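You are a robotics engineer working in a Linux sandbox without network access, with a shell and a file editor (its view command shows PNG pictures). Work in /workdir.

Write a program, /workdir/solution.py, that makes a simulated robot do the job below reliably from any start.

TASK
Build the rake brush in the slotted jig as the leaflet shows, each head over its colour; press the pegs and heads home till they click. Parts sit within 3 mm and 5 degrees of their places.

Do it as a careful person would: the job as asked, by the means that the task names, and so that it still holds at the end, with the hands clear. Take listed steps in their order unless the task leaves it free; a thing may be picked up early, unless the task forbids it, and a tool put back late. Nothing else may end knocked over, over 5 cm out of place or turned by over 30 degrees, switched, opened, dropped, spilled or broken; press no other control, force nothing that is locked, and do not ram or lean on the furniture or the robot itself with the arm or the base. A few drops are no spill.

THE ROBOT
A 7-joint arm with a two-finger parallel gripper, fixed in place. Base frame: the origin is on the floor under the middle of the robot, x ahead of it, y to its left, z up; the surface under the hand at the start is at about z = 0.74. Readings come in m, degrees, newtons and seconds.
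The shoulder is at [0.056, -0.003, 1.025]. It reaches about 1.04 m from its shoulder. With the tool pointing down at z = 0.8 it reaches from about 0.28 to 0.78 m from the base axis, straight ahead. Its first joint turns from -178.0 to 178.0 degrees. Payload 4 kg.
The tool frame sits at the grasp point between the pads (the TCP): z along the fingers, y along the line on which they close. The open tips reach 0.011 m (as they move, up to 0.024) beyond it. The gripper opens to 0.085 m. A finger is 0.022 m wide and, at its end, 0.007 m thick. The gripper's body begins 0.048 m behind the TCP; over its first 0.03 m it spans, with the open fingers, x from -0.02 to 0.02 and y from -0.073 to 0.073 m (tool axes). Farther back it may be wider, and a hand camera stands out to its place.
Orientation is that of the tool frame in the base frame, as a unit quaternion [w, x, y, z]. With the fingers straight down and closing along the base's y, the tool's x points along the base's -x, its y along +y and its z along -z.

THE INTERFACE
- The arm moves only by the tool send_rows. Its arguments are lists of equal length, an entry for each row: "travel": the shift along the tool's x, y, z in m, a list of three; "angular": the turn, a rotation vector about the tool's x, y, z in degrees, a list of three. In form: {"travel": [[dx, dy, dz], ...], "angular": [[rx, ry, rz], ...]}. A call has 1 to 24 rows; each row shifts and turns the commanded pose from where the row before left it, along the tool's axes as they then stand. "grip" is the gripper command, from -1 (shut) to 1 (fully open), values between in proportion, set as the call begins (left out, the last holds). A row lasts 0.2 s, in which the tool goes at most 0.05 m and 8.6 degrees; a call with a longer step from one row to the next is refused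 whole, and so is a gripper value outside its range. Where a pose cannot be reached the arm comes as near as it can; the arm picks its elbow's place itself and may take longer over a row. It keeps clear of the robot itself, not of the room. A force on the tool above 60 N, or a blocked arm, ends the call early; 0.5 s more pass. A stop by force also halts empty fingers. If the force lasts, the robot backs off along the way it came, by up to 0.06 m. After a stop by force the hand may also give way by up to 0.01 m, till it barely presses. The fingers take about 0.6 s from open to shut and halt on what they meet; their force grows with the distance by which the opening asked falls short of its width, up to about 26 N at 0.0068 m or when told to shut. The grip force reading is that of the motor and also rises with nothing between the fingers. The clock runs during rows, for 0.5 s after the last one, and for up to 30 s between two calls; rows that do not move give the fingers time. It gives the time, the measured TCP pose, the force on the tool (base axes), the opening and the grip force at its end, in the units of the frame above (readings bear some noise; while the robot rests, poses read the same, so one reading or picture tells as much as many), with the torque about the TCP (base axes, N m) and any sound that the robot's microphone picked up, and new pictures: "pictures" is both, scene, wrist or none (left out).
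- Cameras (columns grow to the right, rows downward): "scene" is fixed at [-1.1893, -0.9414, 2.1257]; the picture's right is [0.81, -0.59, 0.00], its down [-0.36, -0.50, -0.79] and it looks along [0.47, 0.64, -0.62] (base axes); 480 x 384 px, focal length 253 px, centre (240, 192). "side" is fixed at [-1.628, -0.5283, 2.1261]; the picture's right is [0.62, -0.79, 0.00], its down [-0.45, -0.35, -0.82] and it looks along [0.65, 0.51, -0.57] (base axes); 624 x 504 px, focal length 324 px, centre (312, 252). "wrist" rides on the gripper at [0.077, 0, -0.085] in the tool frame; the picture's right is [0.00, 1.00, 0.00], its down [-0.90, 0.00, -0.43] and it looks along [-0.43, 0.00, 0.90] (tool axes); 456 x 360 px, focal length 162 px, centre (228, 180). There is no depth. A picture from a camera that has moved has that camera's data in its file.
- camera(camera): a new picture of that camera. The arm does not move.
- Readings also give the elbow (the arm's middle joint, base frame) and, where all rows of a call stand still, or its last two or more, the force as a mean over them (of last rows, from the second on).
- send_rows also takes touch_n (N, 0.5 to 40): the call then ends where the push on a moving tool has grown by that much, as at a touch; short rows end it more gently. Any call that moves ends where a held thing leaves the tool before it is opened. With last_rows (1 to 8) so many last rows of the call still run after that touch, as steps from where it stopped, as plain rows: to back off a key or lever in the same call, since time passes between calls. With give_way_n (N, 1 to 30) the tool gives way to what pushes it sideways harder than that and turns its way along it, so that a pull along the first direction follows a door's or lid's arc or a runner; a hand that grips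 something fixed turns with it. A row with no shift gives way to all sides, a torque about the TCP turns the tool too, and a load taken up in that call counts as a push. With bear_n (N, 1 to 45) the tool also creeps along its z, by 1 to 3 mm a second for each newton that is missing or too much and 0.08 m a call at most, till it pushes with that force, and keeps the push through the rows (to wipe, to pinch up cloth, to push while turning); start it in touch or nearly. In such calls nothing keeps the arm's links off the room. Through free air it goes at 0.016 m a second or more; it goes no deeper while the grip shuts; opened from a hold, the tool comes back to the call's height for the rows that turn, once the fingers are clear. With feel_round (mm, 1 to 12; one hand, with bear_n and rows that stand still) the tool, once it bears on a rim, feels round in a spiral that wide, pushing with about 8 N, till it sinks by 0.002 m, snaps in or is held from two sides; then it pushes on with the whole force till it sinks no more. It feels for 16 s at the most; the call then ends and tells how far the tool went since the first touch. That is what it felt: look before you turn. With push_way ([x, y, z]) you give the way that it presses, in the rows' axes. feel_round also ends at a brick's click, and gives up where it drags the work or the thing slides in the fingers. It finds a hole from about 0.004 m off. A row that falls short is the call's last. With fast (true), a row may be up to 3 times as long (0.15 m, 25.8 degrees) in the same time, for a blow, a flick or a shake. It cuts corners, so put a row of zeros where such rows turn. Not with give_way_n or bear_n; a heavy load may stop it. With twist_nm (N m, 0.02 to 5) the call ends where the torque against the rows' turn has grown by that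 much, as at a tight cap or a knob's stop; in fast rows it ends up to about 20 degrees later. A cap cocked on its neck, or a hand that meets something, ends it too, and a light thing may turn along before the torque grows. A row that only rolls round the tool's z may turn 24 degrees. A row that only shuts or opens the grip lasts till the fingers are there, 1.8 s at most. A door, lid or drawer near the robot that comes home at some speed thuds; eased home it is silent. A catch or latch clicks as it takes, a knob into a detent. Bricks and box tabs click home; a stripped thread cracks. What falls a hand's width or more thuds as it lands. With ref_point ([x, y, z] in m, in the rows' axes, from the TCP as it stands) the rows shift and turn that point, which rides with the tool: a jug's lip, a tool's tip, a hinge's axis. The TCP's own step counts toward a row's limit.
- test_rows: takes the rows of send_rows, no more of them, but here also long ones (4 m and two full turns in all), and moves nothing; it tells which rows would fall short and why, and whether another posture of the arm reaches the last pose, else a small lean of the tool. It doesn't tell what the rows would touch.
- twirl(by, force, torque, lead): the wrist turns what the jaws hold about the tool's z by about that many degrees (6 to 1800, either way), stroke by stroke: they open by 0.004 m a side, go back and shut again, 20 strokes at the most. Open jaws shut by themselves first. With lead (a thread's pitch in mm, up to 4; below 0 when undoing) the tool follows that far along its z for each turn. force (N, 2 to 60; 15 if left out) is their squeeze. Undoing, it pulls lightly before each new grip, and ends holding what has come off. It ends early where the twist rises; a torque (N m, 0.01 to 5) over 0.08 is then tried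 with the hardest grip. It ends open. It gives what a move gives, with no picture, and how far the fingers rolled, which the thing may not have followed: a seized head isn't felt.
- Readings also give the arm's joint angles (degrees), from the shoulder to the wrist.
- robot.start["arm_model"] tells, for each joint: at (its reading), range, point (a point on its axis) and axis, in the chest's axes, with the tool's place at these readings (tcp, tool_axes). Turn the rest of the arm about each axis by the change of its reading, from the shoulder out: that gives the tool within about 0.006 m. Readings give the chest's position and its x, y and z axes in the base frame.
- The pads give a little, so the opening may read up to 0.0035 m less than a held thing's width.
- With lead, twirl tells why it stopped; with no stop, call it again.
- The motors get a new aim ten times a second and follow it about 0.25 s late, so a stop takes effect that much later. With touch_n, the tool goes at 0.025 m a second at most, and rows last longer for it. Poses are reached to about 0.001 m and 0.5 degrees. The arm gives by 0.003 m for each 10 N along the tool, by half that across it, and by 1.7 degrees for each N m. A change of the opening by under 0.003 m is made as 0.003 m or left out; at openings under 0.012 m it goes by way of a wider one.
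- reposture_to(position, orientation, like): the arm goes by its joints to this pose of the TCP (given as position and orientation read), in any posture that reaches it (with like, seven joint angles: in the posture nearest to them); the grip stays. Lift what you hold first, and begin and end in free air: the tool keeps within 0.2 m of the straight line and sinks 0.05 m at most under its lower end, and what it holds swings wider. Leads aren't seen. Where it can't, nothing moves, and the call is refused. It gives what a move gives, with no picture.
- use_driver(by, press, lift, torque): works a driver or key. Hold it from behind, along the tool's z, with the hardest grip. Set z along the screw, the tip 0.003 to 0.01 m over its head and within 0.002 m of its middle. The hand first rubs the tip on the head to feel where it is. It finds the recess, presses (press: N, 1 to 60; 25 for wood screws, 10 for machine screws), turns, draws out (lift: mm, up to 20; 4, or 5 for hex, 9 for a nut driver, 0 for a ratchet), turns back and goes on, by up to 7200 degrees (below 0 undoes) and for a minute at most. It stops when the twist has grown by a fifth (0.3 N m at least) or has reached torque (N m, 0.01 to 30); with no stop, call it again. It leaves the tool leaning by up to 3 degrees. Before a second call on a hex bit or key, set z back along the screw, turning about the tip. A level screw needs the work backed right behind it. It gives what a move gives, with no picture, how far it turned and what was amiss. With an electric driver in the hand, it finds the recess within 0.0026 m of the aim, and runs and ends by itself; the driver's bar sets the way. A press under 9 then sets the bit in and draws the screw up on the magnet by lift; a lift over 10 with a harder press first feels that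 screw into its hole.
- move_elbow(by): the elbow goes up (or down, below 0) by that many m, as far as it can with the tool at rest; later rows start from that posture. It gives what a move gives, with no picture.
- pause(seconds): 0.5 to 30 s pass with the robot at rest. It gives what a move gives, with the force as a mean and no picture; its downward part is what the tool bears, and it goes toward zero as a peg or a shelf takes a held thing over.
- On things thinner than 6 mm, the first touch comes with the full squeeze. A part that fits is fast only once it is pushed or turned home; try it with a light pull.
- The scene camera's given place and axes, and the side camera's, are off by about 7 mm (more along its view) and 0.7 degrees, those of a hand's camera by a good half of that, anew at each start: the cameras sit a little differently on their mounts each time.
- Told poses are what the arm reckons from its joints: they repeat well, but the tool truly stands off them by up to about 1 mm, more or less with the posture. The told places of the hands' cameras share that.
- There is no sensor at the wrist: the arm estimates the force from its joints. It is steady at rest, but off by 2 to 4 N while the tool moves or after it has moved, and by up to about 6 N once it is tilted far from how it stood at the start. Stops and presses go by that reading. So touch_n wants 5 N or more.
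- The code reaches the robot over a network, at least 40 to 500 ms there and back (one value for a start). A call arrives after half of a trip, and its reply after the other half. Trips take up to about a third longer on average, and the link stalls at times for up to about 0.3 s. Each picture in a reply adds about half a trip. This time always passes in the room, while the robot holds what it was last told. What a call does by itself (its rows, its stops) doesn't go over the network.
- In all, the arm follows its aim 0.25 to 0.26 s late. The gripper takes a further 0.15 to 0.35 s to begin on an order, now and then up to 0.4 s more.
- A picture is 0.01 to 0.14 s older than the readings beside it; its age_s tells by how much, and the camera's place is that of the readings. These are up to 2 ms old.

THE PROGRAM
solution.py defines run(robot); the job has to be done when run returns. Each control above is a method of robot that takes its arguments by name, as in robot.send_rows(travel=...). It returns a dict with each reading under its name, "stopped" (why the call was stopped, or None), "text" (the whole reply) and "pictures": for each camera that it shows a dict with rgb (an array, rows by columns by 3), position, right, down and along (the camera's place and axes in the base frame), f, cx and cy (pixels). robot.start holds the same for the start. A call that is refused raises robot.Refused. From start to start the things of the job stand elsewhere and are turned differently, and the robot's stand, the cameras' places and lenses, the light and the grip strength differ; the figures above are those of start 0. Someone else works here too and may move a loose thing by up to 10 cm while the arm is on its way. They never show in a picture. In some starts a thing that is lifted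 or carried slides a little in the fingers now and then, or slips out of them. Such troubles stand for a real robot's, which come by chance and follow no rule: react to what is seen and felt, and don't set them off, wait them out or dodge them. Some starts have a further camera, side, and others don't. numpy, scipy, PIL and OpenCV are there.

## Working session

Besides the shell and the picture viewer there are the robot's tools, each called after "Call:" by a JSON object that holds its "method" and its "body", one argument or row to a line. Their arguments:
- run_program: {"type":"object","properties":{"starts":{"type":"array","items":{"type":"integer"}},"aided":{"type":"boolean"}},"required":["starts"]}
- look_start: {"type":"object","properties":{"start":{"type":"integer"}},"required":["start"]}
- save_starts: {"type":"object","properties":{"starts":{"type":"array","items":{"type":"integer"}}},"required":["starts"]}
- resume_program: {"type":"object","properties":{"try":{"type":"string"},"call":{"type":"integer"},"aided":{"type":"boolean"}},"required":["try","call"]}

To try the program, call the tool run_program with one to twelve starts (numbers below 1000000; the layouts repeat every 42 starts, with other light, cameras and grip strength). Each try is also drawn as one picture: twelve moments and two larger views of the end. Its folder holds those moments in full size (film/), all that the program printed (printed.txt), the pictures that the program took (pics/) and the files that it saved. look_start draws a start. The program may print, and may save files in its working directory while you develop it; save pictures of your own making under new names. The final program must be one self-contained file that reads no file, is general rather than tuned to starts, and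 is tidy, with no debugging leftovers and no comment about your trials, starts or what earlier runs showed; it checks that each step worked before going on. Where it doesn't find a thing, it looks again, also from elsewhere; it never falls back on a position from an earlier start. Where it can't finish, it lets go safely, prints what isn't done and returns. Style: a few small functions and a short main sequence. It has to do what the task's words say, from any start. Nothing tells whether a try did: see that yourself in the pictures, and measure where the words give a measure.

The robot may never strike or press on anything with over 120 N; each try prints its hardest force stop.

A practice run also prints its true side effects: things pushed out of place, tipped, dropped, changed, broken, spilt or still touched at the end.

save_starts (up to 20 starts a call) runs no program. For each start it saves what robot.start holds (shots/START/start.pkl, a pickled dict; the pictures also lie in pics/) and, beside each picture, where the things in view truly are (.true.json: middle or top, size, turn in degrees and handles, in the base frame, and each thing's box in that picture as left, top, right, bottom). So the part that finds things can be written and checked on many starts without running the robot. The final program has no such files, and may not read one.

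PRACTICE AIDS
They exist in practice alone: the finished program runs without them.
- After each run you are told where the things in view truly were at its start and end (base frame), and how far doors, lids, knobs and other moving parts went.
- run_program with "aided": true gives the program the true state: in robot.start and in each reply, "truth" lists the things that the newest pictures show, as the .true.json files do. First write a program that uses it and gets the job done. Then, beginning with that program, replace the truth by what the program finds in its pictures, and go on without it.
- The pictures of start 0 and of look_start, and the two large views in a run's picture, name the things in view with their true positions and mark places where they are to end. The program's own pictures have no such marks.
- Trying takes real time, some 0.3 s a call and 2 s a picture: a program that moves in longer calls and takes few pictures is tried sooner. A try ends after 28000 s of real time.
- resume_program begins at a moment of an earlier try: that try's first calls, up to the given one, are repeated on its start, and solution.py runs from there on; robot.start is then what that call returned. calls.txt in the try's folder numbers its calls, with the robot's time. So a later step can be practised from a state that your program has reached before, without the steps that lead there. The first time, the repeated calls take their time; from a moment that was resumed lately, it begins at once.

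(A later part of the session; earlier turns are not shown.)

```bash
cd /workdir; ls; ls dev dev/src runs shots view
```

```text
dev
pics
runs
shots
solution.py
start0
view
dev:
calib1.py
calib2.py
data.py
edge0.py
geo1.py
geo2.npy
geo2.py
geo3.npy
geo3.py
geo4.py
geo5.py
kin.py
lib0.py
montage.py
src
survey_prog.py
truth.py

dev/src:
10_base.py
20_models.py
30_arm.py

runs:
002_start1
003_start2
005_start0
005_start1
006_start0
007_start1
007_start2
007_start3
007_start4
007_start5
007_start6
007_start7
008_start10
008_start11
008_start12
008_start13
008_start14
008_start15
008_start16
008_start17
008_start18
008_start19
008_start8
008_start9
009_start0

shots:
0
1
10
11
12
13
14
15
16
17
18
19
2
3
4
42
43
44
45
46
47
48
49
5
50
51
52
53
54
55
56
57
58
59
6
60
61
7
8
9

view:
m.png
```

```bash
cd /workdir/dev; cat src/10_base.py src/20_models.py src/30_arm.py
```

```text
"""Builds the rake brush in its jig: stock, five canes, yoke, two pegs, five heads.

Lengths are in metres. Once the bench is found, everything is reckoned in the bench frame: origin on
the mat under the jig's slot, x away from the robot, y to its left, z up. A part's own frame has its
origin in the middle of its lower end and its z pointing up, as it stands in the finished brush.
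"""
from collections import namedtuple
from itertools import product

import cv2
import numpy as np
from numpy.linalg import inv, norm
from scipy.spatial.transform import Rotation

X, Y, Z = np.eye(3)
DOWN = np.diag([-1.0, 1.0, -1.0])


class Trouble(Exception):
    """A step didn't work."""


# ---------------------------------------------------------------- poses and solids

def unit(v):
    return v / (norm(v, axis=-1, keepdims=True) + 1e-12)


def turn(axis, degrees):
    return Rotation.from_rotvec(np.multiply.outer(np.radians(degrees), unit(axis))).as_matrix()


def pose(R=np.eye(3), p=(0, 0, 0)):
    T = np.zeros(np.broadcast_shapes(np.shape(R)[:-2], np.shape(p)[:-1]) + (4, 4))
    T[..., :3, :3], T[..., :3, 3], T[..., 3, 3] = R, p, 1
    return T


def nudged(x):
    """The pose of a shift x[:3] and a rotation vector x[3:6]."""
    return pose(Rotation.from_rotvec(x[3:6]).as_matrix(), x[:3])


def shifted(T, by):
    return pose(T[..., :3, :3], T[..., :3, 3] + by)


def raised(T, by):
    return shifted(T, np.multiply.outer(by, Z))


def apply(T, points):
    return np.asarray(points) @ T[:3, :3].T + T[:3, 3]


def angle_between(a, b):
    return np.degrees(np.arccos(np.clip(np.sum(unit(a) * unit(b), -1), -1, 1)))


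def grid(*axes):
    return np.stack(np.meshgrid(*axes, indexing="ij"), -1)


Solid = namedtuple("Solid", "pose half round")


def box(centre, half, R=np.eye(3)):
    return Solid(pose(R, centre), np.array(half), False)


def rod(low, high, radius, x=0.0, y=0.0):
    return Solid(pose(p=(x, y, (low + high) / 2)), np.array([radius, radius, (high - low) / 2]), True)


def placed(T, solids):
    return [s._replace(pose=T @ s.pose) for s in solids]


def distance(points, solid):
    local = np.abs((points - solid.pose[:3, 3]) @ solid.pose[:3, :3])
    if solid.round:
        local[..., 0] = np.hypot(local[..., 0], local[..., 1])
        local[..., 1] = -1
    beyond = local - solid.half
    return norm(np.maximum(beyond, 0), axis=-1) + np.minimum(beyond.max(-1), 0)


def balls_in(solids):
    """Balls (x, y, z, radius) that about fill these solids."""
    balls = []
    for s in solids:
        r = s.half.min()
        centres = grid(*[np.linspace(r - h, h - r, 1 + int(np.ceil(1.4 * (h - r) / r))) for h in s.half])
        balls += [(*c, r) for c in apply(s.pose, centres.reshape(-1, 3))]
    return np.array(balls).reshape(-1, 4)


def clearance(poses, balls, solids, enough=0.02):
    """For each pose, the least gap between the balls carried by it and the solids."""
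    points = balls[:, :3] @ poses[:, :3, :3].transpose(0, 2, 1) + poses[:, None, :3, 3]
    gaps = np.full(points.shape[:2], enough)
    pad = balls[:, 3:] + enough
    low, high = points.min(0) - pad, points.max(0) + pad
    for s in solids:
        extent = np.abs(s.pose[:3, :3]) @ s.half
        near = np.all((low < s.pose[:3, 3] + extent) & (high > s.pose[:3, 3] - extent), 1)
        if near.any():
            gaps[:, near] = np.minimum(gaps[:, near], distance(points[:, near], s) - balls[near, 3])
    return gaps.min(1)


# ---------------------------------------------------------------- the bench, the parts and the hand

MAT = box((0.1, 0, -0.1), (0.32, 1.2, 0.1))
JIG = box((0, 0, 0.023), (0.037, 0.058, 0.023))
CANE_RACK = box((0.045, 0.19, 0.009), (0.04, 0.1, 0.009))
PIN_RACK = box((0.03, -0.19, 0.006), (0.025, 0.1, 0.006))
PINS = [rod(0.01, 0.022, 0.005, 0.03, -0.19 + 0.04 * i) for i in range(-2, 3)]
TAPES = [box((0.02, y, 0), (0.24, 0.009, 0.0006)) for y in (0.32, -0.32)]
OTHER_BAYS = [box((-0.11, -0.57, 0.035), (0.021, 0.2, 0.037)), box((-0.005, -0.585, 0.035), (0.035, 0.2, 0.037)),
              box((-0.11, 0.57, 0.012), (0.025, 0.203, 0.013)), box((-0.01, 0.6, 0.04), (0.03, 0.187, 0.04))]
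LEAFLET = [box((0.102, 0, 0.06), (0.16, 0.212, 0.05), turn(Y, -58))]
OTHER_LEAFLETS = [pose(p=(0.13, 0.6, 0)), pose(p=(0.14, -0.61, 0))]

COLOURS = ["flax", "pine", "rush", "heather", "hemp"]
PITCH, PEG_PLACE = 0.022, 0.066

Kind = namedtuple("Kind", "name length width grippable solids")
STOCK = Kind("stock", 0.112, 0.026, (0.002, 0.062),
             [box((0, 0, 0.05), (0.011, 0.013, 0.05)), box((0, 0, 0.101), (0.011, 0.076, 0.011))]
             + [box((0, 0.038 * s, 0.0855), (0.011, 0.034, 0.01), turn(X, 21.5 * s)) for s in (1, -1)])
CANE = Kind("cane", 0.066, 0.012, (0.024, 0.065), [rod(0, 0.066, 0.006), rod(0.014, 0.02, 0.008)])
YOKE = Kind("yoke", 0.010, 0.022, (-0.075, 0.075), [box((0, 0, 0.005), (0.011, 0.076, 0.005))])
PEG = Kind("peg", 0.041, 0.013, (0.027, 0.041), [rod(0, 0.027, 0.003), rod(0.027, 0.041, 0.0065)])
HEAD = Kind("head", 0.068, 0.0186, (0.004, 0.066), [rod(0, 0.068, 0.0095)])

FULL_OPENING = 0.085
CAMERA_MOUNT = pose(turn(Y, -25.5) @ turn(Z, 90), (0.077, 0, -0.0845))


def tip_reach(opening):
    """How far the finger tips stand beyond the TCP; they swing forward as they close."""
    return np.sqrt(0.0575 ** 2 - (opening / 2 - 0.0057) ** 2) - 0.033


def finger_solids(opening):
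    y, z = opening / 2, tip_reach(opening)
    solids = []
    for s in (1, -1):
        solids += [box((0, s * (y + 0.0036), z - 0.0188), (0.011, 0.0036, 0.0188)),
                   box((0, s * (y + 0.0095), z - 0.027), (0.008, 0.0045, 0.015)),
                   box((0, s * (y + 0.013), z - 0.057), (0.018, 0.011, 0.017)),
                   box((0, s * (y + 0.026), z - 0.056), (0.0135, 0.012, 0.012))]
    return solids


def hand_balls(opening):
    """Balls for the fingers, the gripper's body, the camera and the wrist, in the tool frame."""
    y, z = opening / 2, tip_reach(opening)
    corners = [(a, s * (y + b), z - 0.001, 0.001) for a in np.linspace(-0.01, 0.01, 5) for b in (0.001, 0.006)
               for s in (1, -1)]
    body = [(0, b, -0.066, 0.021) for b in np.linspace(-0.053, 0.053, 7)]
    body += [(0, 0, c, 0.042) for c in (-0.1, -0.125)] + [(0, 0, c, 0.049) for c in np.arange(-0.31, -0.14, 0.027)]
    camera = [(0.08, b, -0.098, 0.022) for b in (-0.012, 0.012)] + [(0.055, 0, -0.115, 0.022)]
    return np.vstack([balls_in(finger_solids(opening)), corners, body, camera])


# ---------------------------------------------------------------- the arm

class Kinematics:
    """Forward and inverse kinematics, for many postures at once."""

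    def __init__(self, start, base):
        model = start["arm_model"]
        chest = base @ pose(np.array(start["chest axes"]).T, start["chest position"])
        self.base = base
        self.at = np.radians(model["at"])
        self.low, self.high = np.radians(model["range"]).T
        self.points = apply(chest, model["point"])
        self.axes = unit(np.array(model["axis"]) @ chest[:3, :3].T)
        self.tool = chest @ pose(Rotation.from_matrix(np.array(model["tool_axes"]).T).as_matrix(), model["tcp"])

    def forward(self, q):
        """The tool's poses, and a point on each joint's axis with that axis."""
        R, p = np.tile(np.eye(3), (len(q), 1, 1)), np.zeros((len(q), 3))
        points, axes = [], []
        for point, axis, angle in zip(self.points, self.axes, (q - self.at).T):
            points.append(R @ point + p)
            axes.append(R @ axis)
            R = R @ Rotation.from_rotvec(angle[:, None] * axis).as_matrix()
            p = points[-1] - R @ point
        return pose(R, p) @ self.tool, np.stack(points, 1), np.stack(axes, 1)

    def solve(self, goals, q, rounds=30, upright=0.1):
        """Postures for the goals from the first guesses q, and which of them arrive."""
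        low, high = self.low + np.radians(6), self.high - np.radians(6)
        q = np.clip(q, low, high)
        for i in range(rounds):
            T, points, axes = self.forward(q)
            twist = Rotation.from_matrix(goals[..., :3, :3] @ T[:, :3, :3].transpose(0, 2, 1)).as_rotvec()
            error = np.hstack([goals[..., :3, 3] - T[:, :3, 3], 0.3 * twist])
            J = np.concatenate([np.cross(axes, T[:, None, :3, 3] - points), 0.3 * axes], 2)
            ease = -0.15 * ((2 * q - low - high) / (high - low)) ** 7
            ease[:, 2] -= upright * q[:, 2]
            ease *= i < rounds - 8
            rest = error - np.einsum("nj,njk->nk", ease, J)
            step = ease + (J @ np.linalg.solve(J.transpose(0, 2, 1) @ J + 2e-4 * np.eye(6), rest[..., None]))[..., 0]
            q = np.clip(q + step / np.maximum(1, np.abs(step).max(1, keepdims=True) / 0.4), low, high)
        return q, norm(error, axis=1) < 0.001

    def strain(self, q):
        """Grows as a posture nears a joint's limit, a stretched elbow or a straight wrist."""
        room = np.degrees(np.minimum(q - self.low, self.high - q))
        room[:, 3] = np.minimum(room[:, 3], np.degrees(q[:, 3]) - 15)
        straight = np.exp(-(np.degrees(q[:, 5]) / 18) ** 2)
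        return 3 * np.exp(-np.maximum(room, 0) / 8).sum(1) + straight + 0.5 * q[:, 2] ** 2 + 0.1 * q[:, 4] ** 2

    def postures(self, goals, near):
        """For each goal the easiest posture, with its cost (infinite if there is none)."""
        wrist = apply(inv(self.base), goals[:, :3, 3] - 0.3 * goals[:, :3, 2])
        seeds = np.radians([(0, 35, 0, 85, j5, j6, j7) for j5, j6 in ((0, 60), (100, 60), (-100, 60), (0, -50))
                            for j7 in (-110, 0, 110)])
        q = np.tile(np.vstack([seeds, near]), (len(goals), 1, 1))
        q[:, :-1, 0] = np.arctan2(wrist[:, 1:2], wrist[:, :1] - 0.06)
        each = q.shape[1]
        q, arrives = self.solve(np.repeat(goals, each, 0), q.reshape(-1, 7))
        way = np.abs(q - np.repeat(np.broadcast_to(near, (len(goals), 7)), each, 0)).max(1)
        cost = np.where(arrives & (np.abs(q[:, 2]) < 1.6), self.strain(q) + 0.25 * way, np.inf).reshape(-1, each)
        best = cost.argmin(1) + each * np.arange(len(goals))
        return q[best], cost.min(1)

    def gap(self, q, balls, solids):
        """The least gap that the hand with its load, and the forearm, keep in these postures."""
        T, points, _ = self.forward(q)
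        forearm = np.linspace(points[:, 3], points[:, 5], 8).reshape(-1, 3)
        return min(clearance(T, balls, solids).min(),
                   clearance(pose(p=forearm), np.array([[0, 0, 0, 0.05]]), solids).min())


class Arm:
    """The robot, with its readings and moves given in the bench frame."""

    def __init__(self, robot):
        self.robot, self.reading = robot, robot.start
        self.load = np.zeros((0, 4))
        self.rebase(np.eye(4))

    def rebase(self, bench):
        self.base = inv(bench)
        self.kinematics = Kinematics(self.robot.start, self.base)
        self.note(self.reading)

    def note(self, reading):
        w, x, y, z = reading["orientation"]
        self.reading, self.opening = reading, reading["width"]
        self.tool = self.base @ pose(Rotation.from_quat([x, y, z, w]).as_matrix(), reading["position"])
        self.q = np.radians(reading["joint angles"])
        return reading

    def balls(self):
        return np.vstack([hand_balls(self.opening), self.load])

    def rows(self, travel, angular, **options):
        return self.note(self.robot.send_rows(travel=np.array(travel, float).tolist(),
                                              angular=np.array(angular, float).tolist(), **options))

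    def grip(self, opening):
        still = np.zeros((1, 3))
        return self.rows(still, still, grip=float(np.clip(2 * opening / FULL_OPENING - 1, -1, 1)))

    def line(self, goal, step=0.02, **options):
        """Moves the tool straight to the goal."""
        shift = goal[:3, 3] - self.tool[:3, 3]
        twist = Rotation.from_matrix(self.tool[:3, :3].T @ goal[:3, :3]).as_rotvec()
        count = int(np.clip(np.ceil(max(norm(shift) / step, np.degrees(norm(twist)) / 5)), 1, 24))
        axes = self.tool[:3, :3] @ Rotation.from_rotvec(np.outer(np.arange(count) / count, twist)).as_matrix()
        return self.rows(shift @ axes / count, [np.degrees(twist) / count] * count, **options)

    def settle(self, goal):
        """Takes out what is left between the tool and a goal close by."""
        for _ in range(3):
            off = inv(self.tool) @ goal
            if norm(off[:3, 3]) < 0.0004 and Rotation.from_matrix(off[:3, :3]).magnitude() < 0.005:
                break
            self.line(goal, step=0.01)

    def route(self, q, lift):
        """Postures on the way to q that keep the tool over the straight line, lifted by so much."""
        count = int(np.ceil(np.abs(q - self.q).max() / np.radians(60)))
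        share = np.linspace(0, 1, count + 1)[:, None]
        vias = self.q + share * (q - self.q)
        tools = self.kinematics.forward(vias)[0]
        tools[:, :3, 3] = tools[0, :3, 3] + share * (tools[-1, :3, 3] - tools[0, :3, 3]) + lift * Z
        pulled, arrives = self.kinematics.solve(tools, vias, rounds=16, upright=0)
        vias[:, 1] -= np.sign(vias[:, 1]) * lift / 0.6
        vias[arrives] = pulled[arrives]
        return np.vstack([vias if lift else vias[1:-1], q])

    def travel(self, q, solids):
        """Goes through free air to the posture q, no higher than it has to."""
        balls = self.balls()
        needed = min(0.015, 0.9 * self.kinematics.gap(np.array([self.q, q]), balls, solids))
        for lift in (0, 0.03, 0.06, 0.1, 0.15, 0.22, 0.3):
            route = self.route(q, lift)
            path = np.linspace(np.vstack([self.q, route[:-1]]), route, 14)[1:].reshape(-1, 7)
            if self.kinematics.gap(path, balls, solids) >= needed:
                break
        else:
            raise Trouble("no free way for the arm")
        for via, tool in zip(route, inv(self.base) @ self.kinematics.forward(route)[0]):
            x, y, z, w = Rotation.from_matrix(tool[:3, :3]).as_quat()
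            try:
                reading = self.note(self.robot.reposture_to(position=tool[:3, 3].tolist(), orientation=[w, x, y, z],
                                                            like=np.degrees(via).tolist()))
            except self.robot.Refused as refusal:
                raise Trouble(f"the arm refused a move: {refusal}")
            if reading["stopped"]:
                raise Trouble(f"the arm was stopped: {reading['stopped']}")
```

```bash
cd /workdir/dev; cat calib1.py calib2.py edge0.py data.py montage.py truth.py; cat survey_prog.py
```

```text
from edge0 import *
from data import *
def station_plan(step):
    g=np.stack(np.meshgrid(np.arange(-0.42,0.4201,step),np.arange(-0.42,0.4201,step),indexing='ij'),-1)
    return g
def warmth(rgb):
    rgb=rgb.astype('f4')+5; return (rgb[...,0]-rgb[...,2])/(rgb[...,0]+rgb[...,2])
def locate(pics):
    step=0.006
    g=np.stack(np.meshgrid(np.arange(-0.3,1.3,step),np.arange(-1.2,1.2,step),[0.75],indexing='ij'),-1)[:,:,0]
    tot=np.zeros(g.shape[:2],'f4'); cnt=tot.copy()
    for p in pics:
        uv=p.project(g); ok=free(uv)
        w=p.sample(np.clip(uv,-10,1000),warmth(p.im))[...,0]
        tot+=w*ok; cnt+=ok
    seen=(cnt>0).astype('f4'); im=tot/np.maximum(cnt,1)
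    t=station_plan(step); best=(-1,)
    cc=lambda a,b: cv2.matchTemplate(a,b.astype('f4'),cv2.TM_CCORR)
    for yaw in range(-90,91,3):
        x,y=np.moveaxis(t@turn(Z,yaw)[:2,:2],-1,0)
        T=((abs(x-0.045)<0.04)&(abs(y-0.19)<0.1))|((abs(x-0.03)<0.025)&(abs(y+0.19)<0.1))|(abs(abs(y)-0.32)<0.009)|(x<-0.22)
        T=T+0.5*((abs(x)<0.037)&(abs(y)<0.058))
        M=(x>-0.25)&(x<0.11)&(abs(y)<0.36); T=T*M
        n=cc(seen,M)+1; a=cc(im,M); b=cc(seen,T)
        s=(cc(im,T)-a*b/n)/np.sqrt(np.maximum(cc(im*im,M)-a*a/n,1)*np.maximum(cc(seen,T*T)-b*b/n,1))*np.sqrt(n/M.sum())
        i,j=np.unravel_index(s.argmax(),s.shape)
        if s[i,j]>best[0]: best=(s[i,j],yaw,g[i+len(t)//2,j+len(t)//2,:2])
    return best
if __name__=='__main__':
    for s in range(20):
        d=survey(s); pics=[Pic(d['start']['pictures']['wrist'])]+[Pic(l['pic']) for l in d['log']]
        out=[]
        for sel in ([0],[0,2],[0,1,2,3]):
            b=locate([pics[i] for i in sel]); out.append((round(float(b[0]),2),b[1],np.round((b[2]-d['O'][:2])*1000).tolist()))
        print(s,out)
from edge0 import *
from data import *
from calib1 import locate
import sys
MOUNT=pose(turn(Y,-25.5)@turn(Z,90),[0.077,0,-0.0845])
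def tip(w): return 0.011+np.sqrt(.0575**2-(.037-(.0854-w)/2)**2)-.044
def measure2(pic,uv2,reach,sign):
    uv=uv2[:,0]; t=unit(uv2[:,1]-uv+1e-12); n=np.stack([t[:,1],-t[:,0]],1)
    o=np.arange(-reach-1,reach+1.01,0.25)
    pr=np.mean([pic.sample(np.clip(uv[:,None]+o[None,:,None]*n[:,None]+k*t[:,None],-9,999)) for k in (-0.7,0,0.7)],0)
    d=pr[:,4:]-pr[:,:-4]; g=np.linalg.norm(d,axis=2)*(d[...,0]*sign[:,None]>=0); oo=o[2:-2]
    i=np.argmax((g*np.exp(-0.5*(oo/reach)**2))[:,1:-1],1)+1; r=np.arange(len(i))
    for _ in range(3): i=np.clip(i+np.sign((g[r,i+1]>g[r,i])*1-(g[r,i-1]>g[r,i])*1),1,g.shape[1]-2)
    a,b,c=g[r,i-1],g[r,i],g[r,i+1]
    off=oo[i]+0.25*np.clip(0.5*(a-c)/np.minimum(a-2*b+c,-1e-6),-1,1)
    return uv+off[:,None]*n,n,(b>4)
names='x y z yaw e0 e1 e2 e3 e4 e5 kf k1 cx cy jh ah bh th fin fout fbase'.split()
X0=np.array([0]*14+[.046,.018,.012,0.0005,0.001,0.0075,0.0375])
def shape(x):
    parts=[(rect(0,0,.037,.058,x[14],10),0),(rect(0,0,.0114,.0135,x[14],4),-1),(rect(.045,.19,.04,.1,x[15],12),1),(rect(.03,-.19,.025,.1,x[16],12),1)]+[(rect(-0.04,y,0.14,.009,x[17],12)[np.r_[12:24,36:48]],1) for y in (.32,-.32)]
    return np.vstack([p for p,_ in parts]),np.concatenate([[s]*len(p) for p,s in parts])
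def fingers(x,w):
    t=tip(w); P=[]
    for s in (1,-1):
        a,b=sorted([s*(w/2+x[18]),s*(w/2+x[19])])
        P.append(poly([[0.011,a,t-0.008],[0.011,a,t-x[20]],[0.011,b,t-x[20]],[0.011,b,t-0.008]],5,False))
    return np.vstack(P)
def calibrate(pics,ws,S0,sig,x=None,reaches=(8,5,3,2,1.5,1.5),fw=1):
    x=X0.copy() if x is None else x.copy(); sign=np.r_[shape(x)[1],[1]*30]; ns=len(sign)-30
    def proj(x):
        S=S0@pose(turn(Z,np.degrees(x[3])),x[:3]); P=apply(S,shape(x)[0]); e=small(x[4:10]); k=(x[10],x[11],x[12]*100,x[13]*100)
        return [p.project(np.vstack([P,apply(p.told@inv(MOUNT),fingers(x,w))]),e,k) for p,w in zip(pics,ws)]
    fi=np.nonzero(sig)[0]
    for reach in reaches:
        U=proj(x); M=[measure2(p,u,reach,sign*SGN) for p,u in zip(pics,U)]
        isf=np.arange(len(sign))>=ns
        ok=np.concatenate([m[2]&(free(u[:,0])|isf) for m,u in zip(M,U)]); m,n=[np.vstack([a[k] for a in M])[ok] for k in (0,1)]
        isf=np.tile(isf,len(pics))[ok]
        res=lambda x: ((np.vstack(proj(x))[ok,0]-m)*n).sum(1)
        r0=res(x); J=np.stack([(res(x+1e-5*np.eye(len(x))[i])-r0)/1e-5 for i in fi],1); dx=np.zeros(len(fi))
        for it in range(10):
            sc=max(0.3,reach/4)*(2 if it<3 else 1); r=r0+J@dx; w=np.where(isf,fw,1)/(1+(r/sc)**2)**2/0.7**2
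            dx=-np.linalg.solve(J.T@(w[:,None]*J)+np.diag(1/sig[fi]**2),J.T@(w*r0)+(x-X0)[fi]/sig[fi]**2)
        x[fi]+=dx
    return x,np.median(abs(r[~isf])),np.median(abs(r[isf]))
SGN=1
if __name__=='__main__':
    sig=np.array([.02,.02,.005,.05,.01,.01,.015,.02,.02,.02,.01,0,0,0,0,0,0,0,0,0,0])
    out=[]
    for s in range(20):
        d=survey(s); pics=[Pic(l['pic']) for l in d['log']]
        S0=shifted(d['S'],d['Z']@[-0.002,0,0])
        x,e1,e2=calibrate(pics,[0.085]*len(pics),S0,sig,fw=0.1)
        sg=sig.copy(); sg[11:14]=0.01; sg[14:]=0.003; sg[2]=0; x[2]=0
        x2,e3,e4=calibrate(pics,[0.085]*len(pics),S0,sg,x,(1.5,1.5))
        print(s,np.round([e1,e2,e3,e4],2),np.round(x2*1000,1).tolist()); out.append(x2)
    print(dict(zip(names,zip(np.round(np.mean(out,0)*1000,2).tolist(),np.round(np.std(out,0)*1000,2).tolist()))))
import sys; sys.path.insert(0,'/workdir/dev')
from kin import *
from scipy.optimize import least_squares
def small(v): return pose(Rotation.from_rotvec(v[3:6]).as_matrix(), v[:3])
class Pic:
    def __init__(s,p):
        s.told=pose(Rotation.from_matrix(np.array([p['right'],p['down'],p['along']]).T).as_matrix(),p['position'])
        s.f=p['f']; s.c=np.array([p['cx'],p['cy']])-0.5; s.rgb=p['rgb']; s.im=cv2.GaussianBlur(p['rgb'].astype('f4'),(0,0),0.6)
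    def project(s,P,eye=np.eye(4),k=(0,0,0,0)):
        q=apply(inv(s.told@eye),P); n=q[...,:2]/np.maximum(q[...,2:],1e-3)
        r2=(n**2).sum(-1,keepdims=True)
        return n*s.f*(1+k[0]+k[1]*r2)+s.c+np.array(k[2:4])
    def sample(s,uv,im=None):
        im=s.im if im is None else im
        sh=uv.shape[:-1]; u=uv.reshape(-1,uv.shape[-2],2).astype('f4')
        return cv2.remap(im,u[...,0],u[...,1],cv2.INTER_CUBIC,borderMode=cv2.BORDER_REPLICATE).reshape(*sh,-1)
def free(uv):
    u,v=uv[...,0],uv[...,1]
    return (u>4)&(u<451)&(v>4)&(v<205+70*(abs(u-228)<45))
def poly(pts,n=14,closed=True):
    pts=np.array(pts,float); A=pts if closed else pts[:-1]; B=np.roll(pts,-1,0)[:len(A)]
    t=np.linspace(0.08,0.92,n)[None,:,None]
    P=(A[:,None]+(B-A)[:,None]*t); D=np.broadcast_to(unit(B-A)[:,None],P.shape)
    return np.stack([P.reshape(-1,3),(P+D*1e-4).reshape(-1,3)],1)
def rect(x,y,hx,hy,z,n=14): return poly([[x-hx,y-hy,z],[x+hx,y-hy,z],[x+hx,y+hy,z],[x-hx,y+hy,z]],n)
def circ(x,y,r,z,n=12):
    a=np.arange(n)*2*np.pi/n
    f=lambda a: np.stack([x+r*np.cos(a),y+r*np.sin(a),z+0*a],1)
    return np.stack([f(a),f(a+0.01)],1)
def measure(pic,uv2,reach):
    uv=uv2[:,0]; t=unit(uv2[:,1]-uv+1e-12); n=np.stack([t[:,1],-t[:,0]],1)
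    o=np.arange(-reach-1,reach+1.01,0.25)
    pr=np.mean([pic.sample(uv[:,None]+o[None,:,None]*n[:,None]+k*t[:,None]) for k in (-0.7,0,0.7)],0)
    g=np.linalg.norm(pr[:,4:]-pr[:,:-4],axis=2); oo=o[2:-2]
    i=np.argmax((g*np.exp(-0.5*(oo/reach)**2))[:,1:-1],1)+1; r=np.arange(len(i))
    for _ in range(3): i=np.clip(i+np.sign((g[r,i+1]>g[r,i])*1-(g[r,i-1]>g[r,i])*1),1,g.shape[1]-2)
    a,b,c=g[r,i-1],g[r,i],g[r,i+1]
    off=oo[i]+0.25*np.clip(0.5*(a-c)/np.minimum(a-2*b+c,-1e-6),-1,1)
    return uv+off[:,None]*n,n,free(uv)&(b>10)
def fit(proj,x,pics,reaches,freeidx=None):
    x=np.array(x,float); fi=np.arange(len(x)) if freeidx is None else np.array(freeidx)
    for reach in reaches:
        M=[measure(p,proj(x,i),reach) for i,p in enumerate(pics)]
        def res(y):
            z=x.copy(); z[fi]=y
            return np.concatenate([((proj(z,i)[:,0]-m)*n).sum(1)[ok] for i,(m,n,ok) in enumerate(M)])
        r=least_squares(res,x[fi],loss='cauchy',f_scale=max(0.25,reach/8),x_scale=0.001,diff_step=None); x[fi]=r.x
    print('n',len(r.fun),'median abs',np.median(abs(r.fun)).round(3))
    return x
def draw(pic,uv,scale=2,col=(255,0,255)):
    im=cv2.resize(pic.rgb[...,::-1],None,fx=scale,fy=scale,interpolation=cv2.INTER_CUBIC)
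    for u in uv.reshape(-1,2):
        if abs(u).max()<2000: cv2.circle(im,tuple(np.round((u+0.5)*scale-0.5).astype(int)),1,col,-1)
    return im
import pickle,glob,numpy as np
def survey(s):
    f=glob.glob(f'/workdir/runs/00[678]_start{s}/survey.pkl')[0]
    d=pickle.load(open(f,'rb')); 
    S=np.eye(4); S[:3,:3]=d['Z']; S[:3,3]=d['O']; d['S']=S
    return d
import sys, cv2, numpy as np
def montage(files, cols, out, scale=1.0, labels=None):
    ims=[cv2.imread(f) if isinstance(f,str) else f for f in files]
    h=max(i.shape[0] for i in ims); w=max(i.shape[1] for i in ims)
    h=int(h*scale); w=int(w*scale)
    rows=(len(ims)+cols-1)//cols
    M=np.zeros((rows*h,cols*w,3),np.uint8)
    for k,im in enumerate(ims):
        im=cv2.resize(im,None,fx=scale,fy=scale,interpolation=cv2.INTER_CUBIC if scale>1 else cv2.INTER_AREA)[:h,:w]
        cv2.putText(im,str(labels[k] if labels else k),(4,16),cv2.FONT_HERSHEY_SIMPLEX,0.55,(0,255,255),2)
        M[k//cols*h:k//cols*h+im.shape[0],k%cols*w:k%cols*w+im.shape[1]]=im
    cv2.imwrite(out,M)
if __name__=='__main__':
    montage(sys.argv[4:],int(sys.argv[2]),sys.argv[1],float(sys.argv[3]))
import json,glob,pickle
def things(s):
    seen={}
    for f in glob.glob(f'/workdir/shots/{s}/pics/*.true.json'):
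        for t in json.load(open(f))['things']:
            seen[(t['name'],tuple(t['centre']))]=t
    return list(seen.values())
import numpy as np, cv2, pickle
from scipy.spatial.transform import Rotation

X, Y, Z = np.eye(3)
DOWN = np.diag([-1.0, 1.0, -1.0])

def unit(v):
    v = np.asarray(v, float)
    return v / np.linalg.norm(v, axis=-1, keepdims=True)

def turn(axis, degrees):
    return Rotation.from_rotvec(unit(axis) * np.radians(degrees)).as_matrix()

def pose(R=np.eye(3), p=(0, 0, 0)):
    T = np.eye(4)
    T[:3, :3], T[:3, 3] = R, p
    return T

def shifted(T, by):
    return pose(T[:3, :3], T[:3, 3] + by)

def apply(T, points):
    return np.asarray(points) @ T[:3, :3].T + T[:3, 3]

inv = np.linalg.inv

class Kinematics:
    def __init__(self, start):
        model = start["arm_model"]
        chest = pose(np.array(start["chest axes"]).T, start["chest position"])
        self.at = np.radians(model["at"])
        self.low, self.high = np.radians(model["range"]).T
        self.points = apply(chest, model["point"])
        self.axes = unit(model["axis"]) @ chest[:3, :3].T
        self.tool = chest @ pose(np.array(model["tool_axes"]).T, model["tcp"])
        self.cross = [np.cross(np.eye(3), a) for a in self.axes]

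    def forward(self, q):
        R, p = np.tile(np.eye(3), (len(q), 1, 1)), np.zeros((len(q), 3))
        points, axes = [], []
        for point, axis, K, angle in zip(self.points, self.axes, self.cross, (q - self.at).T):
            points.append(R @ point + p)
            axes.append(R @ axis)
            angle = angle[:, None, None]
            R = R @ (np.eye(3) + np.sin(angle) * K + (1 - np.cos(angle)) * (K @ K))
            p = points[-1] - R @ point
        T = np.tile(np.eye(4), (len(q), 1, 1))
        T[:, :3, :3], T[:, :3, 3] = R @ self.tool[:3, :3], R @ self.tool[:3, 3] + p
        return T, np.stack(points, 1), np.stack(axes, 1)

    def solve(self, goals, q, rounds=40, margin=np.radians(8)):
        low, high = self.low + margin, self.high - margin
        q = np.clip(q, low, high)
        for i in range(rounds):
            T, points, axes = self.forward(q)
            twist = Rotation.from_matrix(goals[:, :3, :3] @ T[:, :3, :3].transpose(0, 2, 1)).as_rotvec()
            error = np.hstack([goals[:, :3, 3] - T[:, :3, 3], 0.3 * twist])
            J = np.concatenate([np.cross(axes, T[:, None, :3, 3] - points), 0.3 * axes], 2)
            ease = -0.15 * ((2 * q - low - high) / (high - low)) ** 7
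            ease[:, 2] -= 0.1 * q[:, 2]
            ease *= i < rounds - 6
            rest = error - np.einsum("nj,njk->nk", ease, J)
            A = J.transpose(0, 2, 1) @ J + 3e-4 * np.eye(6)
            step = ease + (J @ np.linalg.solve(A, rest[..., None]))[..., 0]
            step /= np.maximum(1, np.abs(step).max(1, keepdims=True) / 0.4)
            q = np.clip(q + step, low, high)
        return q, np.linalg.norm(error, axis=1) < 0.001

    def seeds(self, goal):
        wrist = goal[:3, 3] - 0.3 * goal[:3, 2]
        heading = np.degrees(np.arctan2(wrist[1], wrist[0] - self.points[0, 0]))
        return np.radians([[heading, 35, 0, 85, j5, j6, j7] for j5, j6 in ((0, 60), (90, 60), (-90, 60), (0, -50), (90,-50), (-90,-50))
                           for j7 in (-110, 0, 110)])

def told_pose(o):
    w, x, y, z = o["orientation"]
    return pose(Rotation.from_quat([x, y, z, w]).as_matrix(), o["position"])

class Arm:
    def __init__(s, robot):
        s.robot = robot; s.kin = Kinematics(robot.start); s.take(robot.start)
    def take(s, o):
        s.o = o; s.T = told_pose(o); s.q = np.radians(o['joint angles']); return o
    def posture(s, T):
        q = np.vstack([s.q, s.kin.seeds(T)])
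        q, ok = s.kin.solve(np.tile(T, (len(q), 1, 1)), q)
        if not ok.any(): return None
        q = q[ok]
        cost = np.abs(q - s.q).max(1) * 0.3 + np.abs(q[:, 2]) + 0.3*np.abs(q[:,4])
        return q[np.argmin(cost)]
    def swing(s, T):
        q = s.posture(T)
        if q is None:
            print('no IK', np.round(T[:3,3],3)); return None
        x, y, z, w = Rotation.from_matrix(T[:3, :3]).as_quat()
        t0=s.o['time']; q0=s.q
        try:
            o = s.take(s.robot.reposture_to(position=T[:3, 3].tolist(), orientation=[w, x, y, z], like=np.degrees(q).tolist()))
        except s.robot.Refused as e:
            print('refused', e, np.degrees(q0).round(), np.degrees(q).round()); return None
        0 and print('swing', np.round((s.T[:3,3]-T[:3,3])*1000,1), 'q', np.degrees(q).round(), 'dq', np.degrees(s.q-q).round(), 't', round(o['time']-t0,1), o['stopped'])
        return o
    def rows(s, T, step=0.045, astep=8):
        d=T[:3,3]-s.T[:3,3]; w=Rotation.from_matrix(s.T[:3,:3].T@T[:3,:3]).as_rotvec()
        n=max(1,int(np.ceil(max(np.linalg.norm(d)/step,np.degrees(np.linalg.norm(w))/astep))))
        return ([((s.T[:3,:3]@Rotation.from_rotvec(w*i/n).as_matrix()).T@d/n).tolist() for i in range(n)],[np.degrees(w/n).tolist()]*n)
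    def line(s, T, step=0.045, astep=8, still=0, **kw):
        tr, an = s.rows(T, step, astep)
        tr+=[[0,0,0]]*still; an+=[[0,0,0]]*still
        for i in range(0,len(tr),24):
            o=s.take(s.robot.send_rows(travel=tr[i:i+24],angular=an[i:i+24],**kw))
            if o['stopped']: break
        return o
def run(robot):
    a=Arm(robot); T={}; log=[]
    def note(o):
        for t in o.get('truth') or []:
            T[(t['name'],tuple(np.round(t['centre'],2)))]=t
    note(robot.start)
    def look(p,R):
        if a.swing(pose(R,p)) is None: return
        a.take(robot.pause(seconds=0.5))
        o=robot.camera(camera='wrist'); note(o)
        log.append(dict(pic={k:v for k,v in o['pictures']['wrist'].items()},T=a.T,j=a.o['joint angles']))
    s=np.sign(a.T[1,3]) or 1
    for ang in (40*s,0,-40*s):
        Q=turn(Z,ang); look(Q@[0.62,0,1.12],Q@turn(Y,-20)@turn(Z,180)@DOWN)
    canes=[t for t in T.values() if t['name']=='short cane']
    c=np.mean([t['centre'] for t in canes],0); Q=turn(Z,canes[0]['yaw']+90)
    O=c-Q@[0.065,0.19,0]; O[2]=0.74
    print('origin',O,len(canes),canes[0]['yaw'])
    def view(cam,tilt,yaw=180):
        R=Q@turn(Y,-tilt)@turn(Z,yaw)@DOWN
        look(O+Q@cam-R@[0.077,0,-0.085],R)
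    for y in (-0.24,0,0.24): view([-0.1,y,0.26],15)
    for y in (0.2,0,-0.2): view([0.05,y,0.26],15)
    view([-0.15,0.03,0.24],10,yaw=-30)
    a.line(shifted(a.T,[0,0,-0.07]),still=2); o=robot.camera(camera='wrist'); note(o); log.append(dict(pic=o['pictures']['wrist'],T=a.T,j=a.o['joint angles']))
    pickle.dump(dict(log=log,truth=list(T.values()),O=O,Z=Q,start={k:v for k,v in robot.start.items() if k!='truth'}),open('survey.pkl','wb'))
```

View /workdir/start0/pics/000_wrist.png

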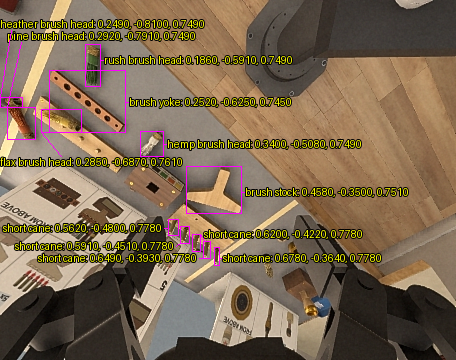

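```bash
cd /workdir; ls runs/002_start1 runs/003_start2 runs/005_start0 runs/009_start0; ls runs/003_start2/pics runs/002_start1/pics | head -60
```

```text
runs/002_start1:
pics

runs/003_start2:
calls.txt
film
film.png
pics
printed.txt
solution.py

runs/005_start0:
calls.txt
film
film.png
pics
printed.txt
solution.py
survey.pkl

runs/009_start0:
calls.txt
close.pkl
film
film.png
pics
printed.txt
solution.py
runs/002_start1/pics:
000_scene.json
000_scene.png
000_side.json
000_side.png
000_wrist.json
000_wrist.png

runs/003_start2/pics:
000_scene.json
000_scene.png
000_side.json
000_side.png
000_wrist.json
000_wrist.png
002_wrist.json
002_wrist.png
004_wrist.json
004_wrist.png
007_wrist.json
007_wrist.png
009_wrist.json
009_wrist.png
011_wrist.json
011_wrist.png
013_wrist.json
013_wrist.png
016_wrist.json
016_wrist.png
018_wrist.json
018_wrist.png
020_wrist.json
020_wrist.png
023_wrist.json
023_wrist.png
025_wrist.json
025_wrist.png
027_wrist.json
027_wrist.png
030_wrist.json
030_wrist.png
032_wrist.json
032_wrist.png
034_wrist.json
034_wrist.png
```

```bash
cd /workdir; python dev/montage.py view/m.png 4 0.8 runs/003_start2/pics/0{02,04,07,09,11,13,16,18}_wrist.png
```

```text
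(no output)
```

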